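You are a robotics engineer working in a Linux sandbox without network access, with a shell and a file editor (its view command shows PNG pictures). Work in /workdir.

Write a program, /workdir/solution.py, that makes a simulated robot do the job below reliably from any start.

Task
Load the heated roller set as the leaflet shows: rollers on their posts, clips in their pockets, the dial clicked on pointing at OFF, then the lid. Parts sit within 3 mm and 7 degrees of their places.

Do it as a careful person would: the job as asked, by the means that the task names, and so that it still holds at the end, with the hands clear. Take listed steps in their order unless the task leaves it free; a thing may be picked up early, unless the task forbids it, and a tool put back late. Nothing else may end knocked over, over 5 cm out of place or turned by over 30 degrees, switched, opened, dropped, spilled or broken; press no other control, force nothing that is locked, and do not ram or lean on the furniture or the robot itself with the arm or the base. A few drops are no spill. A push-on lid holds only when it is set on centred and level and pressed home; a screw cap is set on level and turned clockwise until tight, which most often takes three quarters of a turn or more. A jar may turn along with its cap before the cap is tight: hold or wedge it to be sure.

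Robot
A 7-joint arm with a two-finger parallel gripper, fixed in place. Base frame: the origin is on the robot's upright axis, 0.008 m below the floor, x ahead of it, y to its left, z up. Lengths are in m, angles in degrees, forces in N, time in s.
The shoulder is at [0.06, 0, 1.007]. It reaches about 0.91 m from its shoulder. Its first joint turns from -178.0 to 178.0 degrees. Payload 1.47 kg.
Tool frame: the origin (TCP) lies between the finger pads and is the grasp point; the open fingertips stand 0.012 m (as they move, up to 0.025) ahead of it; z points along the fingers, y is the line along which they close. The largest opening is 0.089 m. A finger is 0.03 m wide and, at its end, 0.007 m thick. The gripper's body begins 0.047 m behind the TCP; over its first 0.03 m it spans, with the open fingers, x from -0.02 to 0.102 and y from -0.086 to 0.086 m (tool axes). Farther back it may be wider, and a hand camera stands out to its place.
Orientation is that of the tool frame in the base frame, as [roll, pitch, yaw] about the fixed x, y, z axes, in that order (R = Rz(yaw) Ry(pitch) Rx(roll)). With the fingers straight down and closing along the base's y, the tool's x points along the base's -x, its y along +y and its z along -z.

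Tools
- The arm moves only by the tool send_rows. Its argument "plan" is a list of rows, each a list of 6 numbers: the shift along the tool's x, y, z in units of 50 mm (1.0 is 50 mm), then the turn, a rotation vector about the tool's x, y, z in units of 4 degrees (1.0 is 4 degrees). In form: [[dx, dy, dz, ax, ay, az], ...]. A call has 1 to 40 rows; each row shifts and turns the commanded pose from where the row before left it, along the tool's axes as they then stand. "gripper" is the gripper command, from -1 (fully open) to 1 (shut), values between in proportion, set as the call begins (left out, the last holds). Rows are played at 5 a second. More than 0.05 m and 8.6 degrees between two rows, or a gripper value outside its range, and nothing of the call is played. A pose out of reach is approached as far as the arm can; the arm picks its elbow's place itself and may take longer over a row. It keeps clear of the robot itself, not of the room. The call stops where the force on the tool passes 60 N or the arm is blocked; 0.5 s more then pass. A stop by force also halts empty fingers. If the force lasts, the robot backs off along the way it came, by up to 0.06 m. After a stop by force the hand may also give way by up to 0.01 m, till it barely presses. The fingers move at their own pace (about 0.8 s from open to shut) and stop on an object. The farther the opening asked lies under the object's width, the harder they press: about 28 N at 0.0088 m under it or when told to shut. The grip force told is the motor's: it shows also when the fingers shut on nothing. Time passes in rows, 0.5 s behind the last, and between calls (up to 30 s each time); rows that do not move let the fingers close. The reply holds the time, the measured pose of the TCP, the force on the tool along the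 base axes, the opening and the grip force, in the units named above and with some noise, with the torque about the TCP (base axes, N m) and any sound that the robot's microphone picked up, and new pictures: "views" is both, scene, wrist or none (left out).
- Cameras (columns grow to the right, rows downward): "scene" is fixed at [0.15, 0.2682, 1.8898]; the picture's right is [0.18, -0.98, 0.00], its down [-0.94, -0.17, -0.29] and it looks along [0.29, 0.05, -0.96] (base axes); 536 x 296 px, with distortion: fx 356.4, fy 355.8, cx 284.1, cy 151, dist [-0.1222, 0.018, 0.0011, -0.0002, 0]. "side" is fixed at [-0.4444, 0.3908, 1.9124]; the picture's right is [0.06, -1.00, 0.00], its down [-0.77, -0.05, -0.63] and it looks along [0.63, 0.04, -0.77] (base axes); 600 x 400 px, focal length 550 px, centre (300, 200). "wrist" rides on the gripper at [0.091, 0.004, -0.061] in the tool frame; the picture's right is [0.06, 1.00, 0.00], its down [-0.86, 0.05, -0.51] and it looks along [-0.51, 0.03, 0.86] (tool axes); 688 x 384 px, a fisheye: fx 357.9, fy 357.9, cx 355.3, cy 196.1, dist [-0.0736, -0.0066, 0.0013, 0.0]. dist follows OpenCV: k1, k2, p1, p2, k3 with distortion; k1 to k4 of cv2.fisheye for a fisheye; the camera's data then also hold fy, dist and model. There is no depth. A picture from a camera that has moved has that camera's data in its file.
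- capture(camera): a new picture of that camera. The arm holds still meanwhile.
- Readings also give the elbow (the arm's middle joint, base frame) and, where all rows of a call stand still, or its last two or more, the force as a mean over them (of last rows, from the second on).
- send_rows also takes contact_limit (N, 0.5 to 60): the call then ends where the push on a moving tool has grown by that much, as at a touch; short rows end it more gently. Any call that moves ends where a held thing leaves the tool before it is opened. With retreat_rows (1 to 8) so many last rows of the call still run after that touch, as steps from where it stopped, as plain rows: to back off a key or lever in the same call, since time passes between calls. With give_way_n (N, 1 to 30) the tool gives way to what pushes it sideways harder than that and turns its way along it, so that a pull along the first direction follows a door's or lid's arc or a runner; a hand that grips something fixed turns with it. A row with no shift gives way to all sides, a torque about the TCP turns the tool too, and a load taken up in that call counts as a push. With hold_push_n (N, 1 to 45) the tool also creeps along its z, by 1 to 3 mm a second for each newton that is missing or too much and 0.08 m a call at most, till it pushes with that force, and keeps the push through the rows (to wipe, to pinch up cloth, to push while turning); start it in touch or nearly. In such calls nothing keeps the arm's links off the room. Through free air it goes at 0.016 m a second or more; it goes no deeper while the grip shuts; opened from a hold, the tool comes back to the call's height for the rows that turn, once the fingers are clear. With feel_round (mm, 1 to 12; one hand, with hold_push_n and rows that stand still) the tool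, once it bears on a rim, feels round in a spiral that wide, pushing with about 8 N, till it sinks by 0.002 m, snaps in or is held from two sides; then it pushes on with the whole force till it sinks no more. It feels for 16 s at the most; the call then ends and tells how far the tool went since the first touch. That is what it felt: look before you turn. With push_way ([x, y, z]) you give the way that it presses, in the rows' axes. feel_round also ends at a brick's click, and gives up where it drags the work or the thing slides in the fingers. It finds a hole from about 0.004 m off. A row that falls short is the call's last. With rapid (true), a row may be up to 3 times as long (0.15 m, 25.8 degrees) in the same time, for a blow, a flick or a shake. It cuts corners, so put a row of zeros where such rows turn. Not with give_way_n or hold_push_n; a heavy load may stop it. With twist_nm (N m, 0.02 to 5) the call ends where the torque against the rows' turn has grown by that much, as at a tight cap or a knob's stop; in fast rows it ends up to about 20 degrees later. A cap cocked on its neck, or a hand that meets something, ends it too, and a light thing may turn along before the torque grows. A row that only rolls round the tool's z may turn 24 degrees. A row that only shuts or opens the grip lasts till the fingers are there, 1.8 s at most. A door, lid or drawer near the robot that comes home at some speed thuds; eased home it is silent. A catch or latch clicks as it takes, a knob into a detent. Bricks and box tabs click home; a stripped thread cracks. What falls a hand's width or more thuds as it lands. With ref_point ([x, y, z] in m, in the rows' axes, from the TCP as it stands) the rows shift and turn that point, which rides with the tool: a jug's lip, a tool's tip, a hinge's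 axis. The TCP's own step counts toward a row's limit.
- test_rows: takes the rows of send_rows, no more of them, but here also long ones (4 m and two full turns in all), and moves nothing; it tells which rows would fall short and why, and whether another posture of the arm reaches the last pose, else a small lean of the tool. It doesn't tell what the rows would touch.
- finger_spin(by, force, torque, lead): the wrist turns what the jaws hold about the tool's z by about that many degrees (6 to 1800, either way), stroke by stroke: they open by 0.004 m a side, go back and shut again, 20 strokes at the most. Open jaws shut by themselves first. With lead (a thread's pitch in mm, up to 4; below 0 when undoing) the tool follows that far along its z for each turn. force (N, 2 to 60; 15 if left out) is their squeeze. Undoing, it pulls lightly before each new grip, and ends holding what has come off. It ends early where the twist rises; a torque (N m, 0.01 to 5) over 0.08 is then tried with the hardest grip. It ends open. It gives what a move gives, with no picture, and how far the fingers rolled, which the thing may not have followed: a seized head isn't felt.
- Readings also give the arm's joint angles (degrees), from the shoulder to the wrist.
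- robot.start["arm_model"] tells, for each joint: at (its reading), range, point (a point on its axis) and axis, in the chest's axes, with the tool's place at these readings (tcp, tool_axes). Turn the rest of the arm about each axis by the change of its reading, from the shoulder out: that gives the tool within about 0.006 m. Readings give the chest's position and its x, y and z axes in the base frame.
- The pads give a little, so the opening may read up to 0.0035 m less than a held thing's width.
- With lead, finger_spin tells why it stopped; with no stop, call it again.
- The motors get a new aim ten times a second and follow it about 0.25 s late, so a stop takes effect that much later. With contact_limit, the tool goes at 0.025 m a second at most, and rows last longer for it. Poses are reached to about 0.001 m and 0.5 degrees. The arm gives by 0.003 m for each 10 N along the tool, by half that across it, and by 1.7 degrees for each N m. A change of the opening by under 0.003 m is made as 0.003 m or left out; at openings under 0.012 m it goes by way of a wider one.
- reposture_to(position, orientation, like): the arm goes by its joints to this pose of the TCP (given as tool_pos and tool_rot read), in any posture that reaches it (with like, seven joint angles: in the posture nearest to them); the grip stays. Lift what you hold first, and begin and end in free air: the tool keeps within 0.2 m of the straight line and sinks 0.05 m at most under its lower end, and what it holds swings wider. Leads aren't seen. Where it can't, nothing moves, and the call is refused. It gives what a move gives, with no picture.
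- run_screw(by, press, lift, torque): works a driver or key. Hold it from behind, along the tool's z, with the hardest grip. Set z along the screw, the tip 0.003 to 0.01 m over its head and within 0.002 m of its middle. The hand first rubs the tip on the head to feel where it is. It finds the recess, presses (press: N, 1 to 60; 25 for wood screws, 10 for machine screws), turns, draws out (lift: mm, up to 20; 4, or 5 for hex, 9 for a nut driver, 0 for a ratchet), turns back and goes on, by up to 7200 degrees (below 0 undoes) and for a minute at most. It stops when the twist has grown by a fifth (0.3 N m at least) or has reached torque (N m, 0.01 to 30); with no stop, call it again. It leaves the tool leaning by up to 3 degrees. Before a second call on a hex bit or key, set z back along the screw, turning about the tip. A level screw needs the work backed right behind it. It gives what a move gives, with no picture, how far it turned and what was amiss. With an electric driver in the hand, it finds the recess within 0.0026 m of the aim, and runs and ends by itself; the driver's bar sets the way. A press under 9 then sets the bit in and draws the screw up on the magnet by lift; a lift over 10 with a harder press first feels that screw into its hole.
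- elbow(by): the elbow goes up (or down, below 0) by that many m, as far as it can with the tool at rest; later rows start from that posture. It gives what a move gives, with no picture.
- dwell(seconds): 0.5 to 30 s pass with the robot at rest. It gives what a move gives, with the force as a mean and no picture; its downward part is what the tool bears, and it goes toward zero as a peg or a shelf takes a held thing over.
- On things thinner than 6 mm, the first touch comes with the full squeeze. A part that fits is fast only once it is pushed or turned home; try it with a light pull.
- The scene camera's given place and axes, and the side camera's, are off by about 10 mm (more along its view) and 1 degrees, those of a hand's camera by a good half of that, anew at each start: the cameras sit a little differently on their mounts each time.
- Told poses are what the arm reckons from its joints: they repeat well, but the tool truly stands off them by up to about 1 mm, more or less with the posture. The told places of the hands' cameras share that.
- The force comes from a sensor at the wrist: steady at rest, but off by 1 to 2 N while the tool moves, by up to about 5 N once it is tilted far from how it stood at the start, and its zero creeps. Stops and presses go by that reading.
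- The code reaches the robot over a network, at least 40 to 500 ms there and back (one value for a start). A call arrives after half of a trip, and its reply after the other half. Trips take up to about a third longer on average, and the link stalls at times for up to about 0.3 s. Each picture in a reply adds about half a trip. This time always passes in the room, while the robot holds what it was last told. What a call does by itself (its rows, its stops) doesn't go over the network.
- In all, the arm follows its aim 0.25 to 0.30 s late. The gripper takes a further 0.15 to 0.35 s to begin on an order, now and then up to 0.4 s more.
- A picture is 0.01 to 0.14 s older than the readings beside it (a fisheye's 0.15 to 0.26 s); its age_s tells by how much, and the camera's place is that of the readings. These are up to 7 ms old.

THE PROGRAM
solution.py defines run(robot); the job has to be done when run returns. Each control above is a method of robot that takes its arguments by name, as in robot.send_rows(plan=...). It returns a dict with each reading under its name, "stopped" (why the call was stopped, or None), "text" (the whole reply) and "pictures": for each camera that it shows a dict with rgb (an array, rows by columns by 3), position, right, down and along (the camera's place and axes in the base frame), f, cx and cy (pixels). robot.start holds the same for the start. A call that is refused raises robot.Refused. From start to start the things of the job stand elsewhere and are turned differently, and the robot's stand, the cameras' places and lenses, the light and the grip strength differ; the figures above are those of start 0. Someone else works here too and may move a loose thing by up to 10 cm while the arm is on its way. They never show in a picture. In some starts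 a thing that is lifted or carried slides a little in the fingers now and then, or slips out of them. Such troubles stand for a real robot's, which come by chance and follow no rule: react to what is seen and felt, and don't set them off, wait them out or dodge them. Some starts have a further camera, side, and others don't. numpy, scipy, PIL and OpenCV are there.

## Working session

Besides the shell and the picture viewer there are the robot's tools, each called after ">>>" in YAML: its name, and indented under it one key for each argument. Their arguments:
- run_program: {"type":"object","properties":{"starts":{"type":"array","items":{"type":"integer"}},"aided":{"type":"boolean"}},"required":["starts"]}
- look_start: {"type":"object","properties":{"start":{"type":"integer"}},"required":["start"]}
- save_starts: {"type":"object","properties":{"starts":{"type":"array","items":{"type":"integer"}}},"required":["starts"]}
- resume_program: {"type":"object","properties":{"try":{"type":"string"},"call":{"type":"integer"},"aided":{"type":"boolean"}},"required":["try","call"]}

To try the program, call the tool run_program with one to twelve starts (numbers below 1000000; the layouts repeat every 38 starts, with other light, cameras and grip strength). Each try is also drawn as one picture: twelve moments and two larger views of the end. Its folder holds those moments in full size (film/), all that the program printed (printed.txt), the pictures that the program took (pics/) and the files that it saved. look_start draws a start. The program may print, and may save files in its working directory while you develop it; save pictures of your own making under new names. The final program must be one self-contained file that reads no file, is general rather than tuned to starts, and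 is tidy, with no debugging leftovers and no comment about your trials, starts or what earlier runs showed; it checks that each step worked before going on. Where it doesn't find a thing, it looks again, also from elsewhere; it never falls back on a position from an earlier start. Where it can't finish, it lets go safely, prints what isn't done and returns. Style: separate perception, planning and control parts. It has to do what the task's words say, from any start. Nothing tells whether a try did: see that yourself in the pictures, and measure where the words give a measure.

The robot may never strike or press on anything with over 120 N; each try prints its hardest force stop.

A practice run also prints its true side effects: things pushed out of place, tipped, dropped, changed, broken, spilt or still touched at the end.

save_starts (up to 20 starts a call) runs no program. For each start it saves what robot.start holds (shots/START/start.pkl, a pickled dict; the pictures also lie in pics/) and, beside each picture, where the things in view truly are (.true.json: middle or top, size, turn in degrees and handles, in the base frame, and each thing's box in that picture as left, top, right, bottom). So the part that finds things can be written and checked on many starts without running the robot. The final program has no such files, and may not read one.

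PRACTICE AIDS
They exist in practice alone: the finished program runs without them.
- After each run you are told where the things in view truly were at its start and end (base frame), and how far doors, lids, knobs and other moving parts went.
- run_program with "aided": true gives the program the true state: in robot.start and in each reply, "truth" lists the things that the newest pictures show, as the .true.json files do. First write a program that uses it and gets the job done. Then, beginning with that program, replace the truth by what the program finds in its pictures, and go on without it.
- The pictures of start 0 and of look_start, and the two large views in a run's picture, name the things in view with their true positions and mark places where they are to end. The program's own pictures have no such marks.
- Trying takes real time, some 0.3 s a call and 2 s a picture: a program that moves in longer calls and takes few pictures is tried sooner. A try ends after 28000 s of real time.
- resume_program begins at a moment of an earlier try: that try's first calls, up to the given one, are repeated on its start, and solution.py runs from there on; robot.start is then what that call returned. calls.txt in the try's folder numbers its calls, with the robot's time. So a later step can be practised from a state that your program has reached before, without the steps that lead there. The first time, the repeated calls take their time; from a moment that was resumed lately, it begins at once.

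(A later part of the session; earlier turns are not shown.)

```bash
s=s.replace("UPPER_ARM, FOREARM =","ARM_FOOT = SHOULDER[2] - 0.267\nUPPER_ARM, FOREARM =")
open(p,'w').write(s)
E
cat > src/35_plan.py <<'E'
SPAN_LIMIT = 0.638
CRUISE = 0.128  # above the table, clear of everything but the leaflet
LEANS = (0, 10, -10, 20, -20, 30, -30, 40, -40, 50, 60)


@functools.cache
def hand_body(gap_mm):
    pieces = hand_pieces(gap_mm * MM)
    return Solids.around(pieces), np.vstack(pieces)


def strain(tool):
    """How awkward a pose is for the arm: 0 is easy, inf cannot be taken."""
    joints, span = posture(tool)
    if not 0.17 < span < SPAN_LIMIT or abs(joints[6]) > 150 or abs(joints[4]) > 100 or joints[5] < 10:
        return np.inf
    return (abs(joints[6]) / 200 + 1.5 * ramp(abs(joints[6]), 115, 150) + 2 * ramp(span, 0.62, 0.64)
            + ramp(-joints[5], -25, -10))


def within_reach(tool):
    """The pose, drawn toward the robot as far as the arm's length demands."""
    for _ in range(3):
        excess = posture(tool)[1] - SPAN_LIMIT - 0.003
        if excess <= 0:
            break
        tool = shifted(tool, -toward(bearing(tool[:3, 3])) * excess * 1.05)
    return tool


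@dataclass
class Hold:
    """A part in the fingers; `inside` is its pose in the tool frame."""
    kind: Kind
    grip: Grip
    inside: np.ndarray

    def part(self, tool):
        return Part(self.kind, tool @ self.inside)

    def tool(self, place):
        return place @ inverse(self.inside)

    def opening(self, play):
        return min(FULL_GAP, self.grip.width + play)


@dataclass
class Goal:
    """Where a held part is to go: a seat (with the pose in the heater's frame) or the table."""
    place: np.ndarray
    seat: int = None
    cost: float = 0.0


class Planner:
    """Chooses grasps, places and ways that the arm can take and that keep clear of all else."""

    PICK_PLAY, PLACE_PLAY = 0.016, 0.007

    def __init__(self, world, but=None):
        self.world, self.points = world, world.obstacles(but)

    def clearance(self, tool, gap, hold=None):
        """The least distance from the hand, and from what it holds, to other things."""
        body, corners = hand_body(round(gap / MM))
        if hold:
            body = Solids.joined([body, hold.kind.bulk.at(hold.inside)])
            corners = np.vstack([corners, apply(hold.inside, hold.kind.corners)])
        corners = apply(tool, corners)
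        low, high = corners.min(axis=0) - 0.02, corners.max(axis=0) + 0.02
        near = self.points[((self.points > low) & (self.points < high)).all(axis=1)]
        return body.at(tool).distance(near).min(initial=0.02) if len(near) else 0.02

    def lowest(self, tool, gap, hold=None):
        corners = hand_body(round(gap / MM))[1]
        if hold:
            corners = np.vstack([corners, apply(hold.inside, hold.kind.corners)])
        return apply(tool, corners)[:, 2].min()

    def tightness(self, tool, gap, least, wanted):
        room = self.clearance(tool, gap)
        return np.inf if room < least else 4 * ramp(-room, -wanted, -least) ** 2

    def grasps(self, part):
        """Ways to pinch a part as it lies, with the closing line level and the hand leaned."""
        kind, up = part.kind, part.pose[:3, 2]
        for grip in kind.grips:
            if grip.axis is None and abs(up[2]) > 0.97:
                yaws = bearing(part.middle) + np.arange(0, 360, 15)
            else:
                across = np.cross(Z, up) if grip.axis is None else part.pose[:3, :3] @ grip.axis
                yaws = heading(across) + np.array([90, -90]) if abs(across[2]) < 0.2 else []
            height = grip.height if up[2] > -0.5 else kind.height - grip.height
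            floor = part.pose[2, 3] + grip.floor if part.upright else self.world.table
            spots = [(0, grip.depth), (0, 0.7 * grip.depth), (0.005, 0.004), (0.009, 0.003),
                     (0.011, 0.002)]
            for yaw, lean in itertools.product(yaws, LEANS):
                for aside, depth in spots:
                    spot = np.array([-np.sign(lean) * aside, 0, finger_reach(grip.width) - depth])
                    axes = hand_axes(yaw, lean)
                    tool = pose(axes, apply(part.pose, height * Z) - axes @ spot)
                    if self.lowest(tool, grip.width) > floor + 0.002:
                        yield Hold(kind, grip, inverse(tool) @ part.pose), abs(lean) / 15 + 150 * aside
                        break

    def standoff(self, part, hold):
        """The pose over a part from which the fingers go straight down around it."""
        tool, top = hold.tool(part.pose), apply(part.pose, part.kind.corners)[:, 2].max()
        tips = apply(tool, np.vstack(hand_pieces(hold.opening(self.PICK_PLAY))[:2]))[:, 2].min()
        return shifted(tool, Z * (top + 0.018 - tips))

    def picks(self, part):
        """The grasps that the arm can take, with their costs, best first."""
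        options = []
        for hold, cost in self.grasps(part):
            tool = hold.tool(part.pose)
            cost += max(strain(tool), strain(shifted(tool, 0.06 * Z)))
            if cost < np.inf:
                cost += self.tightness(tool, hold.opening(self.PICK_PLAY), 0.0015, 0.012)
            if cost < np.inf:
                options.append((cost, hold))
        return sorted(options, key=lambda option: option[0])

    def place_cost(self, hold, place, budget=np.inf):
        tool = hold.tool(place)
        cost = angle_between(tool[:3, 2], -Z) / 30
        if self.lowest(tool, hold.grip.width) < self.world.table + 0.001 or cost > 2.1:
            return np.inf
        cost += max(strain(tool), strain(shifted(tool, (hold.kind.mouth + 0.02) * Z)))
        if cost >= budget:
            return np.inf
        return cost + self.tightness(tool, hold.opening(self.PLACE_PLAY), 0.0, 0.006)

    def seat_for(self, hold):
        """The best free seat for a part held this way, or None."""
        best, kind = Goal(None, cost=np.inf), hold.kind
        for seat in self.world.free_seats(kind.name) if hold.grip.exact else []:
            for spin in kind.spins:
                place = kind.seats[seat] @ pose(turn(Z, spin))
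                cost = self.place_cost(hold, self.world.heater @ place, best.cost)
                if cost < best.cost:
                    best = Goal(place, seat, cost)
        return best if best.cost < np.inf else None

    def free_spots(self, kind, near):
        """Roomy places on the table within easy reach."""
        spots = []
        for angle, distance in itertools.product(np.arange(-70, 71, 3), np.arange(0.4, 0.69, 0.02)):
            spot = polar(bearing(self.world.heater[:3, 3]) + angle, distance, self.world.table)
            edge = inside_by(self.world.worktop, spot)
            if edge > 0.05:
                room = min(length(self.points[::3, :2] - spot[:2]).min(), edge - 0.02) - kind.girth
                spots.append((length(spot - near) + 2 * max(0, distance - 0.6) - 12 * min(room, 0.07), spot))
        return [spot for _, spot in sorted(spots, key=lambda pair: pair[0])[:40:5]]

    def stopover_for(self, hold, place, spots):
        """The best way to set a held part down on the table, upright or a step nearer to it."""
        best, kind, up = Goal(None, cost=np.inf), hold.kind, place[:3, 2]
        if up[2] > -0.5:
            rests = [swing(up, Z) @ place[:3, :3]]
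        else:
            rests = [turn(hold.tool(place)[:3, 1], a) @ place[:3, :3] for a in (90, -90)]
        for (rank, spot), rest, spin in itertools.product(enumerate(spots), rests, range(0, 360, 20)):
            goal = kind.resting(turn(Z, spin) @ rest, spot, self.world.table)
            if rank / 2 >= best.cost:
                break
            cost = rank / 2 + self.place_cost(hold, goal, best.cost - rank / 2)
            if (cost < best.cost and kind.bulk.at(goal).distance(self.points).min() > 0.012
                    and min(inside_by(self.world.worktop, c) for c in apply(goal, kind.corners)) > 0):
                best = Goal(goal, None, cost)
        return best if best.cost < np.inf else None

    def transfer(self, part, direct):
        """The cheapest (cost, hold, goal) that takes a part to a seat, or else to a stopover."""
        best = np.inf, None, None
        spots = [] if direct else self.free_spots(part.kind, part.middle)
        goals = {}
        for cost, hold in self.picks(part):
            if cost >= best[0]:
                break
            alike = hold.inside[:3, 2:] if part.kind.name in ROLLER_RADII else hold.inside
            key = (alike.round(4) + 0.0).tobytes()
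            if key not in goals:
                goals[key] = self.seat_for(hold) if direct else self.stopover_for(hold, part.pose, spots)
            if goals[key] and cost + goals[key].cost < best[0]:
                best = cost + goals[key].cost, hold, goals[key]
        return best

    def route(self, start, end, gap, hold=None):
        """Poses, one for each row, that rise from start, cross over all things and sink to end."""
        def raised(tool, height, inward):
            rise = max(0.0, self.world.table + height - self.lowest(tool, gap, hold))
            back = np.clip(radius(tool[:3, 3]) - 0.33, 0, inward)
            return shifted(tool, rise * Z - back * toward(bearing(tool[:3, 3])))

        best = -np.inf, None
        for height, inward in ((CRUISE, 0), (CRUISE + 0.07, 0), (CRUISE, 0.1), (0.22, 0.12), (0.33, 0.1)):
            stops = [raised(start, height, 0), raised(start, height, inward),
                     raised(end, height, inward), raised(end, height, 0)]
            across = [within_reach(p) for a, b in zip(stops, stops[1:]) if not np.allclose(a, b)
                      for p in interpolate(a, b, 0.03 if hold else 0.04)]
            room = min([self.clearance(p, gap, hold) for p in across], default=0.02)
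            if room > best[0]:
                up, down = interpolate(start, stops[0], 0.02), interpolate(stops[-1], end, 0.02)
                up, down = [within_reach(p) for p in up], [within_reach(p) for p in down]
                best = room, up + up[-1:] + across + across[-1:] + down
            if room > 0.012:
                break
        if best[0] < 0.002:
            raise Setback("no free way was found")
        return best[1]


E
cat > src/40_control.py <<'E'
# ======================================================================================
# Control
# ======================================================================================


class Setback(Exception):
    """A step did not work out; the job looks again and retries."""


class Arm:
    """Moves the tool along poses and keeps the newest readings."""

    def __init__(self, robot):
        self.robot = robot
        self.reading = robot.start
        self.aim = self.pose

    @property
    def pose(self):
        rotation = Rotation.from_euler("xyz", self.reading["tool_rot"], degrees=True)
        return pose(rotation.as_matrix(), self.reading["tool_pos"])

    @property
    def force(self):
        return np.array(self.reading.get("mean force", self.reading["wrist_force"]), float)

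    @property
    def gap(self):
        return self.reading["finger_gap"]

    def send(self, poses, **options):
        """Plays one row for each pose. Returns why it stopped early, or None."""
        for first in range(0, len(poses), 40):
            rows = []
            for target in poses[first:first + 40]:
                step = inverse(self.aim) @ target
                rows.append([*(step[:3, 3] / 0.05), *(rotation_vector(step[:3, :3]) / 4)])
                self.aim = target
            try:
                self.reading = self.robot.send_rows(plan=np.round(rows, 6).tolist(), **options)
            except self.robot.Refused as refusal:
                self.aim = self.pose
                raise Setback(f"a move was refused: {refusal}") from refusal
            miss = inverse(self.aim) @ self.pose
            trace("miss", (self.pose[:3, 3] - self.aim[:3, 3]) / MM, rotation_vector(miss[:3, :3]))
            short = length(miss[:3, 3]) > 0.02 or length(rotation_vector(miss[:3, :3])) > 4
            if self.reading["stopped"] or short or "hold_push_n" in options:
                self.aim = self.pose
                return self.reading["stopped"] or ("it fell short" if short else None)
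        return None

    def glide(self, target, pace, settle=0, **options):
        """Goes straight to a near pose with at most `pace` metres a row, then rests."""
        return self.send(interpolate(self.aim, target, pace) + [target] * settle, **options)

    def set_gap(self, gap, rows=3):
        return self.send([self.aim] * rows, gripper=gripper_command(gap))

    def feel_round(self, width, push):
        down = self.aim[:3, :3].T @ -Z
        return self.send([self.aim] * 2, feel_round=width, hold_push_n=push, push_way=down.tolist())

    def reposture(self, target):
        """Goes to a pose in free air by the joints, so that the elbow ends straight up."""
        angles = Rotation.from_matrix(target[:3, :3]).as_euler("xyz", degrees=True)
        try:
            self.reading = self.robot.reposture_to(
                position=target[:3, 3].tolist(), orientation=angles.tolist(),
                like=posture(target)[0].tolist())
        except self.robot.Refused:
            return False
        self.aim = self.pose
        return True


def gripper_command(gap):
    return float(np.clip(1 - 2 * gap / FULL_GAP, -1, 1))


E
cat > src/50_job.py <<'E'
# ======================================================================================
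# The job
# ======================================================================================

LOOKOUT = ARM_FOOT + 0.38  # a height that is clear of the leaflet, too
STATIONS = ((38, 0.44), (30, 0.64), (0, 0.6), (-36, 0.62), (-30, 0.42), (0, 0.36), (55, 0.62),
            (62, 0.4), (-58, 0.6), (-60, 0.4), (15, 0.52), (-16, 0.52), (90, 0.5), (-90, 0.5))


def station(angle, distance):
    """A pose high over the table from which the camera looks down."""
    return pose(hand_axes(angle, np.interp(distance, (0.42, 0.62), (20, 30))),
                polar(angle, distance, LOOKOUT))


class Job:
    def __init__(self, robot):
        self.robot, self.arm, self.world = robot, Arm(robot), World()
        self.camera = inverse(self.arm.pose) @ camera_pose(robot.start["pictures"]["wrist"])
        self.hold = None

    # ---- looking ----

    def look(self):
        picture = self.robot.capture(camera="wrist")["pictures"]["wrist"]
        return self.world.view(picture, self.arm.pose, self.arm.gap)

    def look_from_above(self, tool):
        """Moves between high poses, where nothing can be in the way, and takes a picture."""
        if self.arm.glide(tool, 0.04, settle=2, gripper=-1):
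            raise Setback("the arm did not get to its lookout")
        return self.look()

    def facing(self, point, yaw, lean, distance):
        """The pose from which the camera looks at a point."""
        axes = hand_axes(yaw, lean)
        return pose(axes, point - axes @ apply(self.camera, distance * Z))

    def rise(self):
        """Goes straight up to the lookout height."""
        top = shifted(self.arm.aim, Z * max(0.0, LOOKOUT - self.arm.aim[2, 3]))
        self.arm.send([within_reach(p) for p in interpolate(self.arm.aim, top, 0.03)])

    def unwind(self, angle):
        """Rises and brings the arm into its plain posture."""
        self.rise()
        for target in (station(angle, 0.44), station(bearing(self.arm.aim[:3, 3]), 0.42)):
            if self.arm.reposture(target):
                return

    def sight_heater(self, views):
        """Looks along the table, first where the scene camera points, until the heater shows."""
        scene, world = camera_pose(self.robot.start["pictures"]["scene"]), self.world
        first = bearing(apply(scene, Z * (world.table - scene[2, 3]) / scene[2, 2]))
        self.unwind(first)
        for angle, distance in ((0, 0.44),) + STATIONS:
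            views.append(self.look_from_above(station(first + angle, distance)))
            fit = find_heater(views[-1], world.kit, world.table)
            if fit.support > 0.6:
                world.table_hue = views[-1].table_hue
                return fit
        raise Setback("the heater was not found")

    def survey(self):
        """Finds and measures the heater, then the table, the leaflet and the parts."""
        world, views = self.world, []
        fits = [self.sight_heater(views)]
        deck = np.append(fits[0].pose[:2, 3], world.table + DECK * MM)
        middle, stations = bearing(deck), list(STATIONS)
        for angle, distance in stations[:5]:
            views.append(self.look_from_above(station(middle + angle, distance)))
        for yaw, lean in ((-100, 25), (-35, 0), (35, 25), (100, 0)):
            tool = self.facing(deck, middle + yaw, lean, 0.35)
            tool[2, 3] = LOOKOUT - 0.045
            views.append(self.look_from_above(within_reach(tool)))
            fits.append(find_heater(views[-1], world.kit, world.table))
        fits = [fit for fit in fits if fit.support > 0.6]
        if len(fits) < 4:
            raise Setback("the heater did not show well enough")
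        world.measure(fits)
        del stations[:5]
        while not world.chart(views):
            if not stations:
                raise Setback("the leaflet was not found")
            angle, distance = stations.pop(0)
            views.append(self.look_from_above(station(middle + angle, distance)))
        for view in views:
            world.notice(view)
        self.search(stations)

    def search(self, stations):
        """Looks from more places for as long as parts are missing."""
        middle = bearing(self.world.heater[:3, 3])
        for angle, distance in stations:
            if self.world.missing():
                self.world.notice(self.look_from_above(station(middle + angle, distance)), fallen=True)

    def look_around(self, point):
        """After a setback: looks at the place where it happened, at the heater, and further."""
        world = self.world
        self.rise()
        spots = [(bearing(p), np.clip(radius(p) - 0.06, 0.36, 0.66)) for p in (world.heater[:3, 3], point)]
        view = self.look_from_above(station(*spots[0]))
        world.follow_heater(view, DECK * world.kit.mm * Z)
        world.notice(view, fallen=True)
        world.notice(self.look_from_above(station(*spots[1])), fallen=True)
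        self.search(STATIONS)

    # ---- handling ----

    def travel(self, target, gap=None):
        gap_now = max(self.arm.gap, gap or 0.0)
        route = Planner(self.world).route(self.arm.aim, target, gap_now, self.hold)
        options = {} if gap is None else {"gripper": gripper_command(gap)}
        stopped = self.arm.send(route + route[-1:] * 2, **options)
        if stopped:
            raise Setback(f"a move stopped: {stopped}")

    def choose(self, name):
        """The part of this kind that is easiest to take next, with its hold and goal."""
        parts = sorted(self.world.loose(name), key=lambda p: (not p.upright, -radius(p.middle)))
        for direct in (True, False):
            best = np.inf, None
            for part in parts:
                cost, hold, goal = Planner(self.world, part).transfer(part, direct)
                best = min(best, (cost, (part, hold, goal)), key=lambda option: option[0])
                if cost < 3:
                    break
            if best[1]:
                trace("choose", name, best[0], best[1][0].middle, direct)
                return best[1]
        raise Setback(f"no {name} part was found that the hand can take")

    def pick_up(self, part, hold):
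        """Takes a last look from just above the part, then closes the fingers around it."""
        arm, world = self.arm, self.world
        opening, planned = hold.opening(Planner.PICK_PLAY), part.pose
        self.travel(Planner(world, part).standoff(part, hold), opening)
        part.seen_from = 1.0
        view = self.look()
        if part not in world.notice(view, fallen=not part.upright):
            raise Setback(f"the {part.kind.name} part is no longer where it was")
        trace("pick", view, part.fit, planned)
        planner, tool = Planner(world, part), hold.tool(part.pose)
        if planner.clearance(tool, opening) < 0.001 or posture(tool)[1] > SPAN_LIMIT + 0.004:
            return False
        arm.aim = arm.pose
        arm.glide(within_reach(planner.standoff(part, hold)), 0.01)
        if arm.glide(tool, 0.005, contact_limit=4):
            raise Setback("the fingers met something on their way down")
        arm.set_gap(0.0)
        if abs(arm.gap - hold.grip.width + 0.001) > 0.0035:
            raise Setback("the fingers did not close on the part")
        inside = inverse(arm.pose) @ part.pose
        hold.inside = shifted(hold.inside, (inside[:3, 3] - hold.inside[:3, 3]) * (1, 0, 1))
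        world.parts.remove(part)
        self.hold = hold
        return True

    def check_hold(self, view):
        """Measures how the part sits in the fingers now."""
        hold = self.hold
        if self.arm.gap < hold.grip.width - 0.006:
            raise Setback("the part slipped out of the fingers")
        seen = self.world.fit_held(view, hold.part(view.tool))
        if seen is not None:
            hold.inside = inverse(view.tool) @ seen

    def let_go(self):
        arm, hold = self.arm, self.hold
        part = hold.part(arm.pose)
        arm.set_gap(hold.opening(Planner.PLACE_PLAY))
        self.hold = None
        arm.glide(within_reach(shifted(arm.aim, 0.045 * Z)), 0.01, settle=2)
        return part

    def set_down(self, goal):
        """Stands the held part on the table, to take it anew from there."""
        arm, hold = self.arm, self.hold
        self.travel(hold.tool(shifted(goal.place, 0.02 * Z)))
        self.check_hold(self.look())
        if not arm.glide(hold.tool(shifted(goal.place, 0.003 * Z)), 0.004, contact_limit=4):
            arm.glide(hold.tool(shifted(goal.place, -0.002 * Z)), 0.001, contact_limit=3)
        self.let_go()
        self.world.parts.append(Part(hold.kind, goal.place))
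        self.world.notice(self.look(), fallen=True)

    def sight_seat(self, view, kind, goal):
        """The goal's pose as this picture shows it."""
        held = self.hold and self.hold.part(view.tool)
        fitted = self.world.follow_heater(view, apply(goal.place, kind.mouth * Z), held)
        if fitted is None:
            raise Setback("the heater is no longer where it was")
        place = self.world.heater @ goal.place
        place[2, 3] = (fitted @ goal.place)[2, 3]
        return place

    def lower_into(self, place):
        """Lowers the held part into its seat, feeling for it if it bears on the rim."""
        arm, hold, mouth = self.arm, self.hold, self.hold.kind.mouth

        def tool_at(height):
            return hold.tool(shifted(place, height * Z))

        def height():
            return arm.pose[2, 3] - tool_at(0)[2, 3]

        arm.aim = arm.pose
        arm.glide(tool_at(max(height(), mouth + 0.006)), 0.005)
        stopped = arm.glide(tool_at(mouth + 0.003), 0.004, settle=1, contact_limit=4)
        if not stopped:
            trace("foot", (hold.part(arm.pose).pose[:3, 3] - place[:3, 3]) / MM)
            arm.aim = arm.pose
            stopped = arm.glide(tool_at(max(mouth - 0.005, 0.0005)), 0.0012, contact_limit=3)
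        trace("mouth", (height() - mouth) / MM, arm.force)
        if height() > mouth - 0.003:
            arm.feel_round(5, 8)
            trace("felt", (hold.part(arm.pose).pose[:3, 3] - place[:3, 3]) / MM)
        elif not stopped and height() > 0.002:
            arm.glide(shifted(arm.aim, (0.001 - height()) * Z), 0.004, contact_limit=4)
        trace("down", height() / MM, arm.force)
        return height() < mouth - 0.003

    def put_in(self, goal):
        """Carries the held part to its seat, sets it in, lets go and checks how it sits."""
        arm, hold, kind = self.arm, self.hold, self.hold.kind
        hover = (0.07 if kind.name == "lid" else kind.mouth) + 0.018
        for _ in range(3):
            self.travel(hold.tool(shifted(self.world.heater @ goal.place, hover * Z)))
            view = self.look()
            self.check_hold(view)
            if self.lower_into(self.sight_seat(view, kind, goal)):
                break
        else:
            raise Setback(f"the {kind.name} part did not go into its place")
        self.let_go()
        view = self.look()
        part = Part(kind, self.world.heater @ goal.place, seat=goal.seat)
        self.world.parts.append(part)
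        place = self.sight_seat(view, kind, goal)
        self.world.parts.remove(part)
        seen = self.world.fit_seated(view, kind, place)
        self.world.parts.append(part)
        if kind.name == "dial":
            self.press_home(part)

    def press_home(self, dial):
        """Presses on the dial with the shut fingers, harder step by step, until it clicks."""
        arm, planner = self.arm, Planner(self.world, dial)
        top = apply(dial.pose, (dial.kind.height + finger_reach(0.0)) * Z)
        tools = [pose(hand_axes(yaw), top) for yaw in range(0, 360, 15)]
        tool = min(tools, key=lambda t: strain(t) + planner.tightness(t, 0.0, 0.0, 0.015))
        self.travel(shifted(tool, 0.012 * Z), 0.0)
        rest = arm.force
        arm.aim = arm.pose
        arm.glide(shifted(tool, -0.004 * Z), 0.0015, contact_limit=4)
        for _ in range(12):
            load = arm.force - rest
            if arm.reading.get("heard") or load[2] > 50:
                break
            arm.glide(shifted(arm.aim, load * (0.1, 0.1, 0) * MM - 0.002 * Z), 0.002, settle=2)
        trace("pressed", arm.reading.get("heard"), load)
        arm.glide(shifted(arm.aim, 0.02 * Z), 0.004)

    def load(self, name):
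        if abs(self.arm.reading["joint angles"][2]) > 55:
            self.unwind(bearing(self.arm.aim[:3, 3]))
        part, hold, goal = self.choose(name)
        self.busy_at = part.middle
        if self.pick_up(part, hold):
            self.set_down(goal) if goal.seat is None else self.put_in(goal)

    def run(self):
        self.survey()
        trace("survey", self.world)
        setbacks = 0
        for name in ORDER:
            while self.world.free_seats(name):
                try:
                    self.load(name)
                except Setback as setback:
                    print(f"Setback: {setback}")
                    setbacks += 1
                    if setbacks > 4:
                        return
                    if self.hold and self.arm.gap > 0.005:
                        return
                    self.hold = None
                    self.arm.set_gap(self.arm.gap + 0.012)
                    self.look_around(self.arm.pose[:3, 3])
        self.rise()


def run(robot):
    Job(robot).run()
E
cat >> dev/hook.py <<'E'
def trace(tag,*a):
    r=lambda x:np.round(x,2)
    if tag=='survey':
        w=a[0]; print('survey',w.heater[:3,3],round(heading(w.heater[:3,0]),1),round(w.kit.scale,4),len(w.parts),w.missing())
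        _pk.dump((w.mount_error,w.heater,w.kit.scale,w.table_hue,w.worktop,w.leaflet),open('cal.pkl','wb'))
        for p in w.parts: print(' part',p.kind.name,p.middle,round(radius(p.middle),2),p.upright)
    elif a and isinstance(a[0],View):
        v,f,g=a; d=v.tool[:3,:3].T@(f.pose[:3,3]-g[:3,3])/MM; e=v.tool[:3,:3].T@rotation_vector(f.pose[:3,:3]@g[:3,:3].T)
        print(f' {tag} #{_REC.n} s={f.support:.2f} m={f.mark_support:.2f} d={r(d)} e={r(e)}')
        if f.probes is not None:
            o,q=f.probes.edges(); _pk.dump((f.pose,g,f.support,f.probes.pixels,o,q),open(f'f{_REC.n:04d}_{tag}.pkl','wb'))
    else: print(('   ' if tag=='miss' else ' ')+tag,*[r(x) if isinstance(x,(float,np.ndarray)) else x for x in a])
E
cat > mk.sh <<'E'
cd /workdir && cat src/*.py "$@" dev/hook.py > solution.py && python -m py_compile solution.py
E
cat >> dev/lib.py <<'E'
def trace(*a): pass
E
cat > tmp/t.py <<'E'
import sys; sys.path.insert(0,'dev')
from lib import *
for s in map(int,sys.argv[1:]):
    w=World(); w.mount_error,w.heater,sc,w.table_hue=CAL[s]; w.kit=Kit(sc); w.table=w.heater[2,3]
    V=[cv(f'runs/010_start{s}/p{n:04d}.pkl') for n in (4,6,12,14,16,18,20,22,24,26)]; t=time.time(); w.chart(V)
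    for v in V: w.notice(v)
    print(s,len(w.parts),w.missing(),time.time()-t,len(w.obstacles()))
    j=Job.__new__(Job); j.world=w; at=V[-1].tool
    for name in ORDER:
        while w.free_seats(name):
            t=time.time(); part,hold,goal=j.choose(name); P=Planner(w,part); a=hold.tool(part.pose); pl=goal.place if goal.seat is None else w.heater@goal.place; b=hold.tool(pl)
            r1=Planner(w).route(at,P.standoff(part,hold),.05); r2=P.route(a,shifted(b,Z*.07),hold.grip.width,hold); at=shifted(b,Z*.045)
            print(f' {name} r={radius(part.middle):.2f} lean={angle_between(a[:3,2],-Z):.0f} seat={goal.seat} c={goal.cost:.1f} j7={posture(a)[0][6]:.0f},{posture(b)[0][6]:.0f} clr={P.clearance(a,hold.opening(.016))*1e3:.0f},{P.clearance(b,hold.opening(.007))*1e3:.1f} rows={len(r1)},{len(r2)} t={time.time()-t:.1f}')
            part.pose,part.seat=pl,goal.seat
E
sh mk.sh; python tmp/t.py 1 13
```

```text
1 18 [] 4.842651128768921 11632
 large r=0.72 lean=10 seat=1 c=0.3 j7=0,2 clr=13,6.7 rows=17,17 t=0.3
 large r=0.63 lean=0 seat=0 c=0.2 j7=0,24 clr=20,5.2 rows=15,22 t=0.3
 large r=0.58 lean=0 seat=2 c=0.2 j7=0,28 clr=20,5.8 rows=15,20 t=0.3
 large r=0.48 lean=10 seat=3 c=0.5 j7=0,29 clr=20,8.4 rows=15,23 t=0.3
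 medium r=0.72 lean=10 seat=0 c=0.4 j7=-18,-9 clr=19,9.8 rows=12,22 t=0.3
 medium r=0.69 lean=0 seat=2 c=0.0 j7=0,-4 clr=20,8.6 rows=16,19 t=0.3
 medium r=0.64 lean=0 seat=1 c=0.5 j7=-0,-25 clr=13,4.1 rows=13,18 t=0.3
 medium r=0.50 lean=0 seat=3 c=0.5 j7=0,-33 clr=20,4.2 rows=12,17 t=0.3
 small r=0.67 lean=0 seat=0 c=0.0 j7=-30,-4 clr=16,9.2 rows=12,16 t=0.8
 small r=0.60 lean=0 seat=2 c=0.0 j7=-0,-2 clr=20,5.8 rows=11,19 t=0.7
 small r=0.44 lean=0 seat=1 c=0.0 j7=30,-2 clr=8,5.4 rows=11,15 t=0.6
 small r=0.84 lean=40 seat=3 c=1.8 j7=41,-103 clr=20,7.8 rows=14,18 t=0.2
 clip r=0.63 lean=0 seat=3 c=0.2 j7=-51,46 clr=20,15.1 rows=18,29 t=0.1
 clip r=0.50 lean=10 seat=1 c=0.6 j7=-88,56 clr=20,11.0 rows=30,33 t=0.1
 clip r=0.49 lean=0 seat=2 c=3.8 j7=68,48 clr=20,0.8 rows=21,28 t=0.1
 clip r=0.75 lean=20 seat=None c=1.1 j7=28,-78 clr=20,20.0 rows=22,21 t=0.2
 clip r=0.60 lean=20 seat=0 c=3.9 j7=71,66 clr=20,0.9 rows=23,26 t=0.1
 dial r=0.61 lean=0 seat=0 c=0.3 j7=15,-45 clr=20,5.4 rows=24,30 t=0.2
 lid r=0.84 lean=40 seat=None c=1.9 j7=-6,-106 clr=20,20.0 rows=17,43 t=0.2
 lid r=0.62 lean=0 seat=0 c=0.3 j7=50,56 clr=20,17.3 rows=18,22 t=0.1
13 18 [] 4.46886134147644 11685
 large r=0.59 lean=0 seat=2 c=0.0 j7=0,-2 clr=20,10.5 rows=23,20 t=0.3
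 large r=0.51 lean=0 seat=0 c=0.0 j7=0,-7 clr=20,10.4 rows=14,17 t=0.3
 large r=0.47 lean=0 seat=1 c=0.2 j7=-15,46 clr=11,7.0 rows=9,17 t=0.3
 large r=0.43 lean=0 seat=3 c=0.3 j7=-30,-53 clr=17,7.8 rows=20,16 t=0.3
 medium r=0.70 lean=10 seat=0 c=0.3 j7=0,-1 clr=20,9.6 rows=17,17 t=0.3
 medium r=0.66 lean=0 seat=3 c=0.0 j7=0,2 clr=17,9.5 rows=16,18 t=0.3
 medium r=0.52 lean=0 seat=1 c=0.4 j7=-0,33 clr=20,4.4 rows=12,21 t=0.3
 medium r=0.44 lean=0 seat=2 c=0.4 j7=0,-3 clr=20,4.1 rows=13,20 t=0.3
 small r=0.62 lean=0 seat=2 c=0.0 j7=0,-2 clr=20,9.1 rows=12,17 t=0.3
 small r=0.60 lean=0 seat=1 c=0.0 j7=0,2 clr=20,8.5 rows=12,16 t=0.4
 small r=0.47 lean=0 seat=3 c=0.0 j7=15,2 clr=13,8.9 rows=17,22 t=0.3
 small r=0.42 lean=0 seat=0 c=0.0 j7=0,6 clr=20,7.0 rows=12,21 t=0.3
 clip r=0.69 lean=0 seat=0 c=0.4 j7=14,-81 clr=20,15.1 rows=21,21 t=0.1
 clip r=0.55 lean=0 seat=2 c=0.4 j7=-58,-82 clr=20,15.1 rows=17,24 t=0.1
 clip r=0.54 lean=0 seat=1 c=3.0 j7=87,-81 clr=10,1.2 rows=27,30 t=0.3
 clip r=0.51 lean=0 seat=3 c=3.0 j7=-64,-82 clr=20,1.2 rows=15,22 t=0.1
 dial r=0.64 lean=0 seat=0 c=0.5 j7=-15,52 clr=20,4.6 rows=15,23 t=0.2
 lid r=0.83 lean=50 seat=0 c=2.8 j7=-85,127 clr=20,13.7 rows=19,34 t=0.1
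```

>>> run_program:
  starts: [13,0]

```text
start 13: the program ran to its end; ended at 656 s after 267 calls; force stops 0; side effects: hr dial is still touched; picture: runs/011_start13/film.png
truly, at the start (base frame, m): roller heater middle [0.591, 0.27, 0.787], turned 118.0 degrees; large heated roller middle [0.529, 0.054, 0.774], turned -35.0 degrees; large heated roller middle [0.568, -0.043, 0.774], turned -87.0 degrees; large heated roller middle [0.351, 0.322, 0.774], turned -139.0 degrees; large heated roller middle [0.65, 0.002, 0.774], turned -15.0 degrees; medium heated roller middle [0.373, 0.416, 0.774], turned -160.0 degrees; medium heated roller middle [0.504, 0.012, 0.774], turned -52.0 degrees; medium heated roller middle [0.483, 0.511, 0.774], turned -84.0 degrees; medium heated roller middle [0.759, 0.045, 0.774], turned 10.0 degrees; small heated roller middle [0.652, 0.073, 0.774], turned -175.0 degrees; small heated roller middle [0.293, 0.413, 0.774], turned -145.0 degrees; small heated roller middle [0.386, 0.271, 0.774], turned -55.0 degrees; small heated roller middle [0.501, 0.442, 0.774], turned 76.0 degrees; white roller clip middle [0.201, 0.532, 0.762], turned -46.0 degrees; white roller clip middle [0.268, 0.466, 0.762], turned -54.0 degrees; white roller clip middle [0.323, 0.476, 0.762], turned -26.0 degrees
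truly, at the end (base frame, m): roller heater middle [0.591, 0.267, 0.787], turned 119.0 degrees; large heated roller middle [0.562, 0.191, 0.816], turned -157.0 degrees; large heated roller middle [0.586, 0.148, 0.816], turned -69.0 degrees; large heated roller middle [0.515, 0.278, 0.816], turned -126.0 degrees; large heated roller middle [0.539, 0.235, 0.816], turned 12.0 degrees; medium heated roller middle [0.556, 0.301, 0.816], turned 178.0 degrees; medium heated roller middle [0.603, 0.214, 0.816], turned -23.0 degrees; medium heated roller middle [0.58, 0.257, 0.816], turned -108.0 degrees; medium heated roller middle [0.627, 0.17, 0.816], turned 20.0 degrees; small heated roller middle [0.639, 0.234, 0.816], turned -161.0 degrees; small heated roller middle [0.592, 0.32, 0.816], turned 168.0 degrees; small heated roller middle [0.663, 0.19, 0.816], turned -78.0 degrees; small heated roller middle [0.616, 0.277, 0.816], turned 59.0 degrees; white roller clip middle [0.541, 0.353, 0.804], turned -61.0 degrees; white roller clip middle [0.568, 0.367, 0.804], turned -61.0 degrees; white roller clip middle [0.512, 0.337, 0.804], turned 119.0 degrees
survey [0.5905 0.2691 0.7453] 118.4 0.9335 18 []
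Setback: the heater is no longer where it was
 cpu 14

start 0: the program ran to its end; ended at 583 s after 309 calls; force stops 0; side effects: none; picture: runs/011_start0/film.png
truly, at the start (base frame, m): roller heater middle [0.468, 0.372, 0.793], turned -27.0 degrees; large heated roller middle [0.259, 0.411, 0.779], turned -37.0 degrees; large heated roller middle [0.331, 0.506, 0.779], turned 177.0 degrees; large heated roller middle [0.564, 0.085, 0.779], turned 116.0 degrees; large heated roller middle [0.367, 0.6, 0.779], turned -159.0 degrees; medium heated roller middle [0.619, 0.096, 0.779], turned -65.0 degrees; medium heated roller middle [0.313, 0.253, 0.779], turned -37.0 degrees; medium heated roller middle [0.247, 0.503, 0.779], turned -171.0 degrees; medium heated roller middle [0.717, 0.219, 0.779], turned -96.0 degrees; small heated roller middle [0.558, 0.168, 0.779], turned -78.0 degrees; small heated roller middle [0.169, 0.383, 0.779], turned -33.0 degrees; small heated roller middle [0.46, 0.205, 0.779], turned -42.0 degrees; small heated roller middle [0.627, 0.255, 0.779], turned 61.0 degrees; white roller clip middle [0.111, 0.434, 0.766], turned -72.0 degrees; white roller clip middle [0.167, 0.501, 0.766], turned -78.0 degrees; white roller clip middle [0.241, 0.624, 0.766], turned 176.0 degrees
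truly, at the end (base frame, m): roller heater middle [0.464, 0.366, 0.793], turned -28.0 degrees; large heated roller middle [0.4, 0.475, 0.824], turned -99.0 degrees; large heated roller middle [0.538, 0.401, 0.824], turned 74.0 degrees; large heated roller middle [0.492, 0.426, 0.824], turned 115.0 degrees; large heated roller middle [0.446, 0.451, 0.824], turned -176.0 degrees; medium heated roller middle [0.515, 0.357, 0.824], turned -39.0 degrees; medium heated roller middle [0.487, 0.395, 0.824], turned -49.0 degrees; medium heated roller middle [0.423, 0.407, 0.824], turned 142.0 degrees; medium heated roller middle [0.377, 0.431, 0.824], turned -59.0 degrees; small heated roller middle [0.402, 0.369, 0.824], turned -51.0 degrees; small heated roller middle [0.356, 0.393, 0.824], turned -61.0 degrees; small heated roller middle [0.494, 0.319, 0.824], turned -42.0 degrees; small heated roller middle [0.448, 0.344, 0.824], turned 79.0 degrees; white roller clip middle [0.59, 0.379, 0.811], turned 153.0 degrees; white roller clip middle [0.559, 0.32, 0.811], turned 152.0 degrees; white roller clip middle [0.543, 0.291, 0.811], turned 152.0 degrees
survey [0.4683 0.3708 0.7476] -26.9 0.9861 18 []
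Setback: the lid part is no longer where it was
Setback: the lid part is no longer where it was
Setback: the lid part is no longer where it was
Setback: the lid part is no longer where it was
Setback: the lid part is no longer where it was
 cpu 14
```

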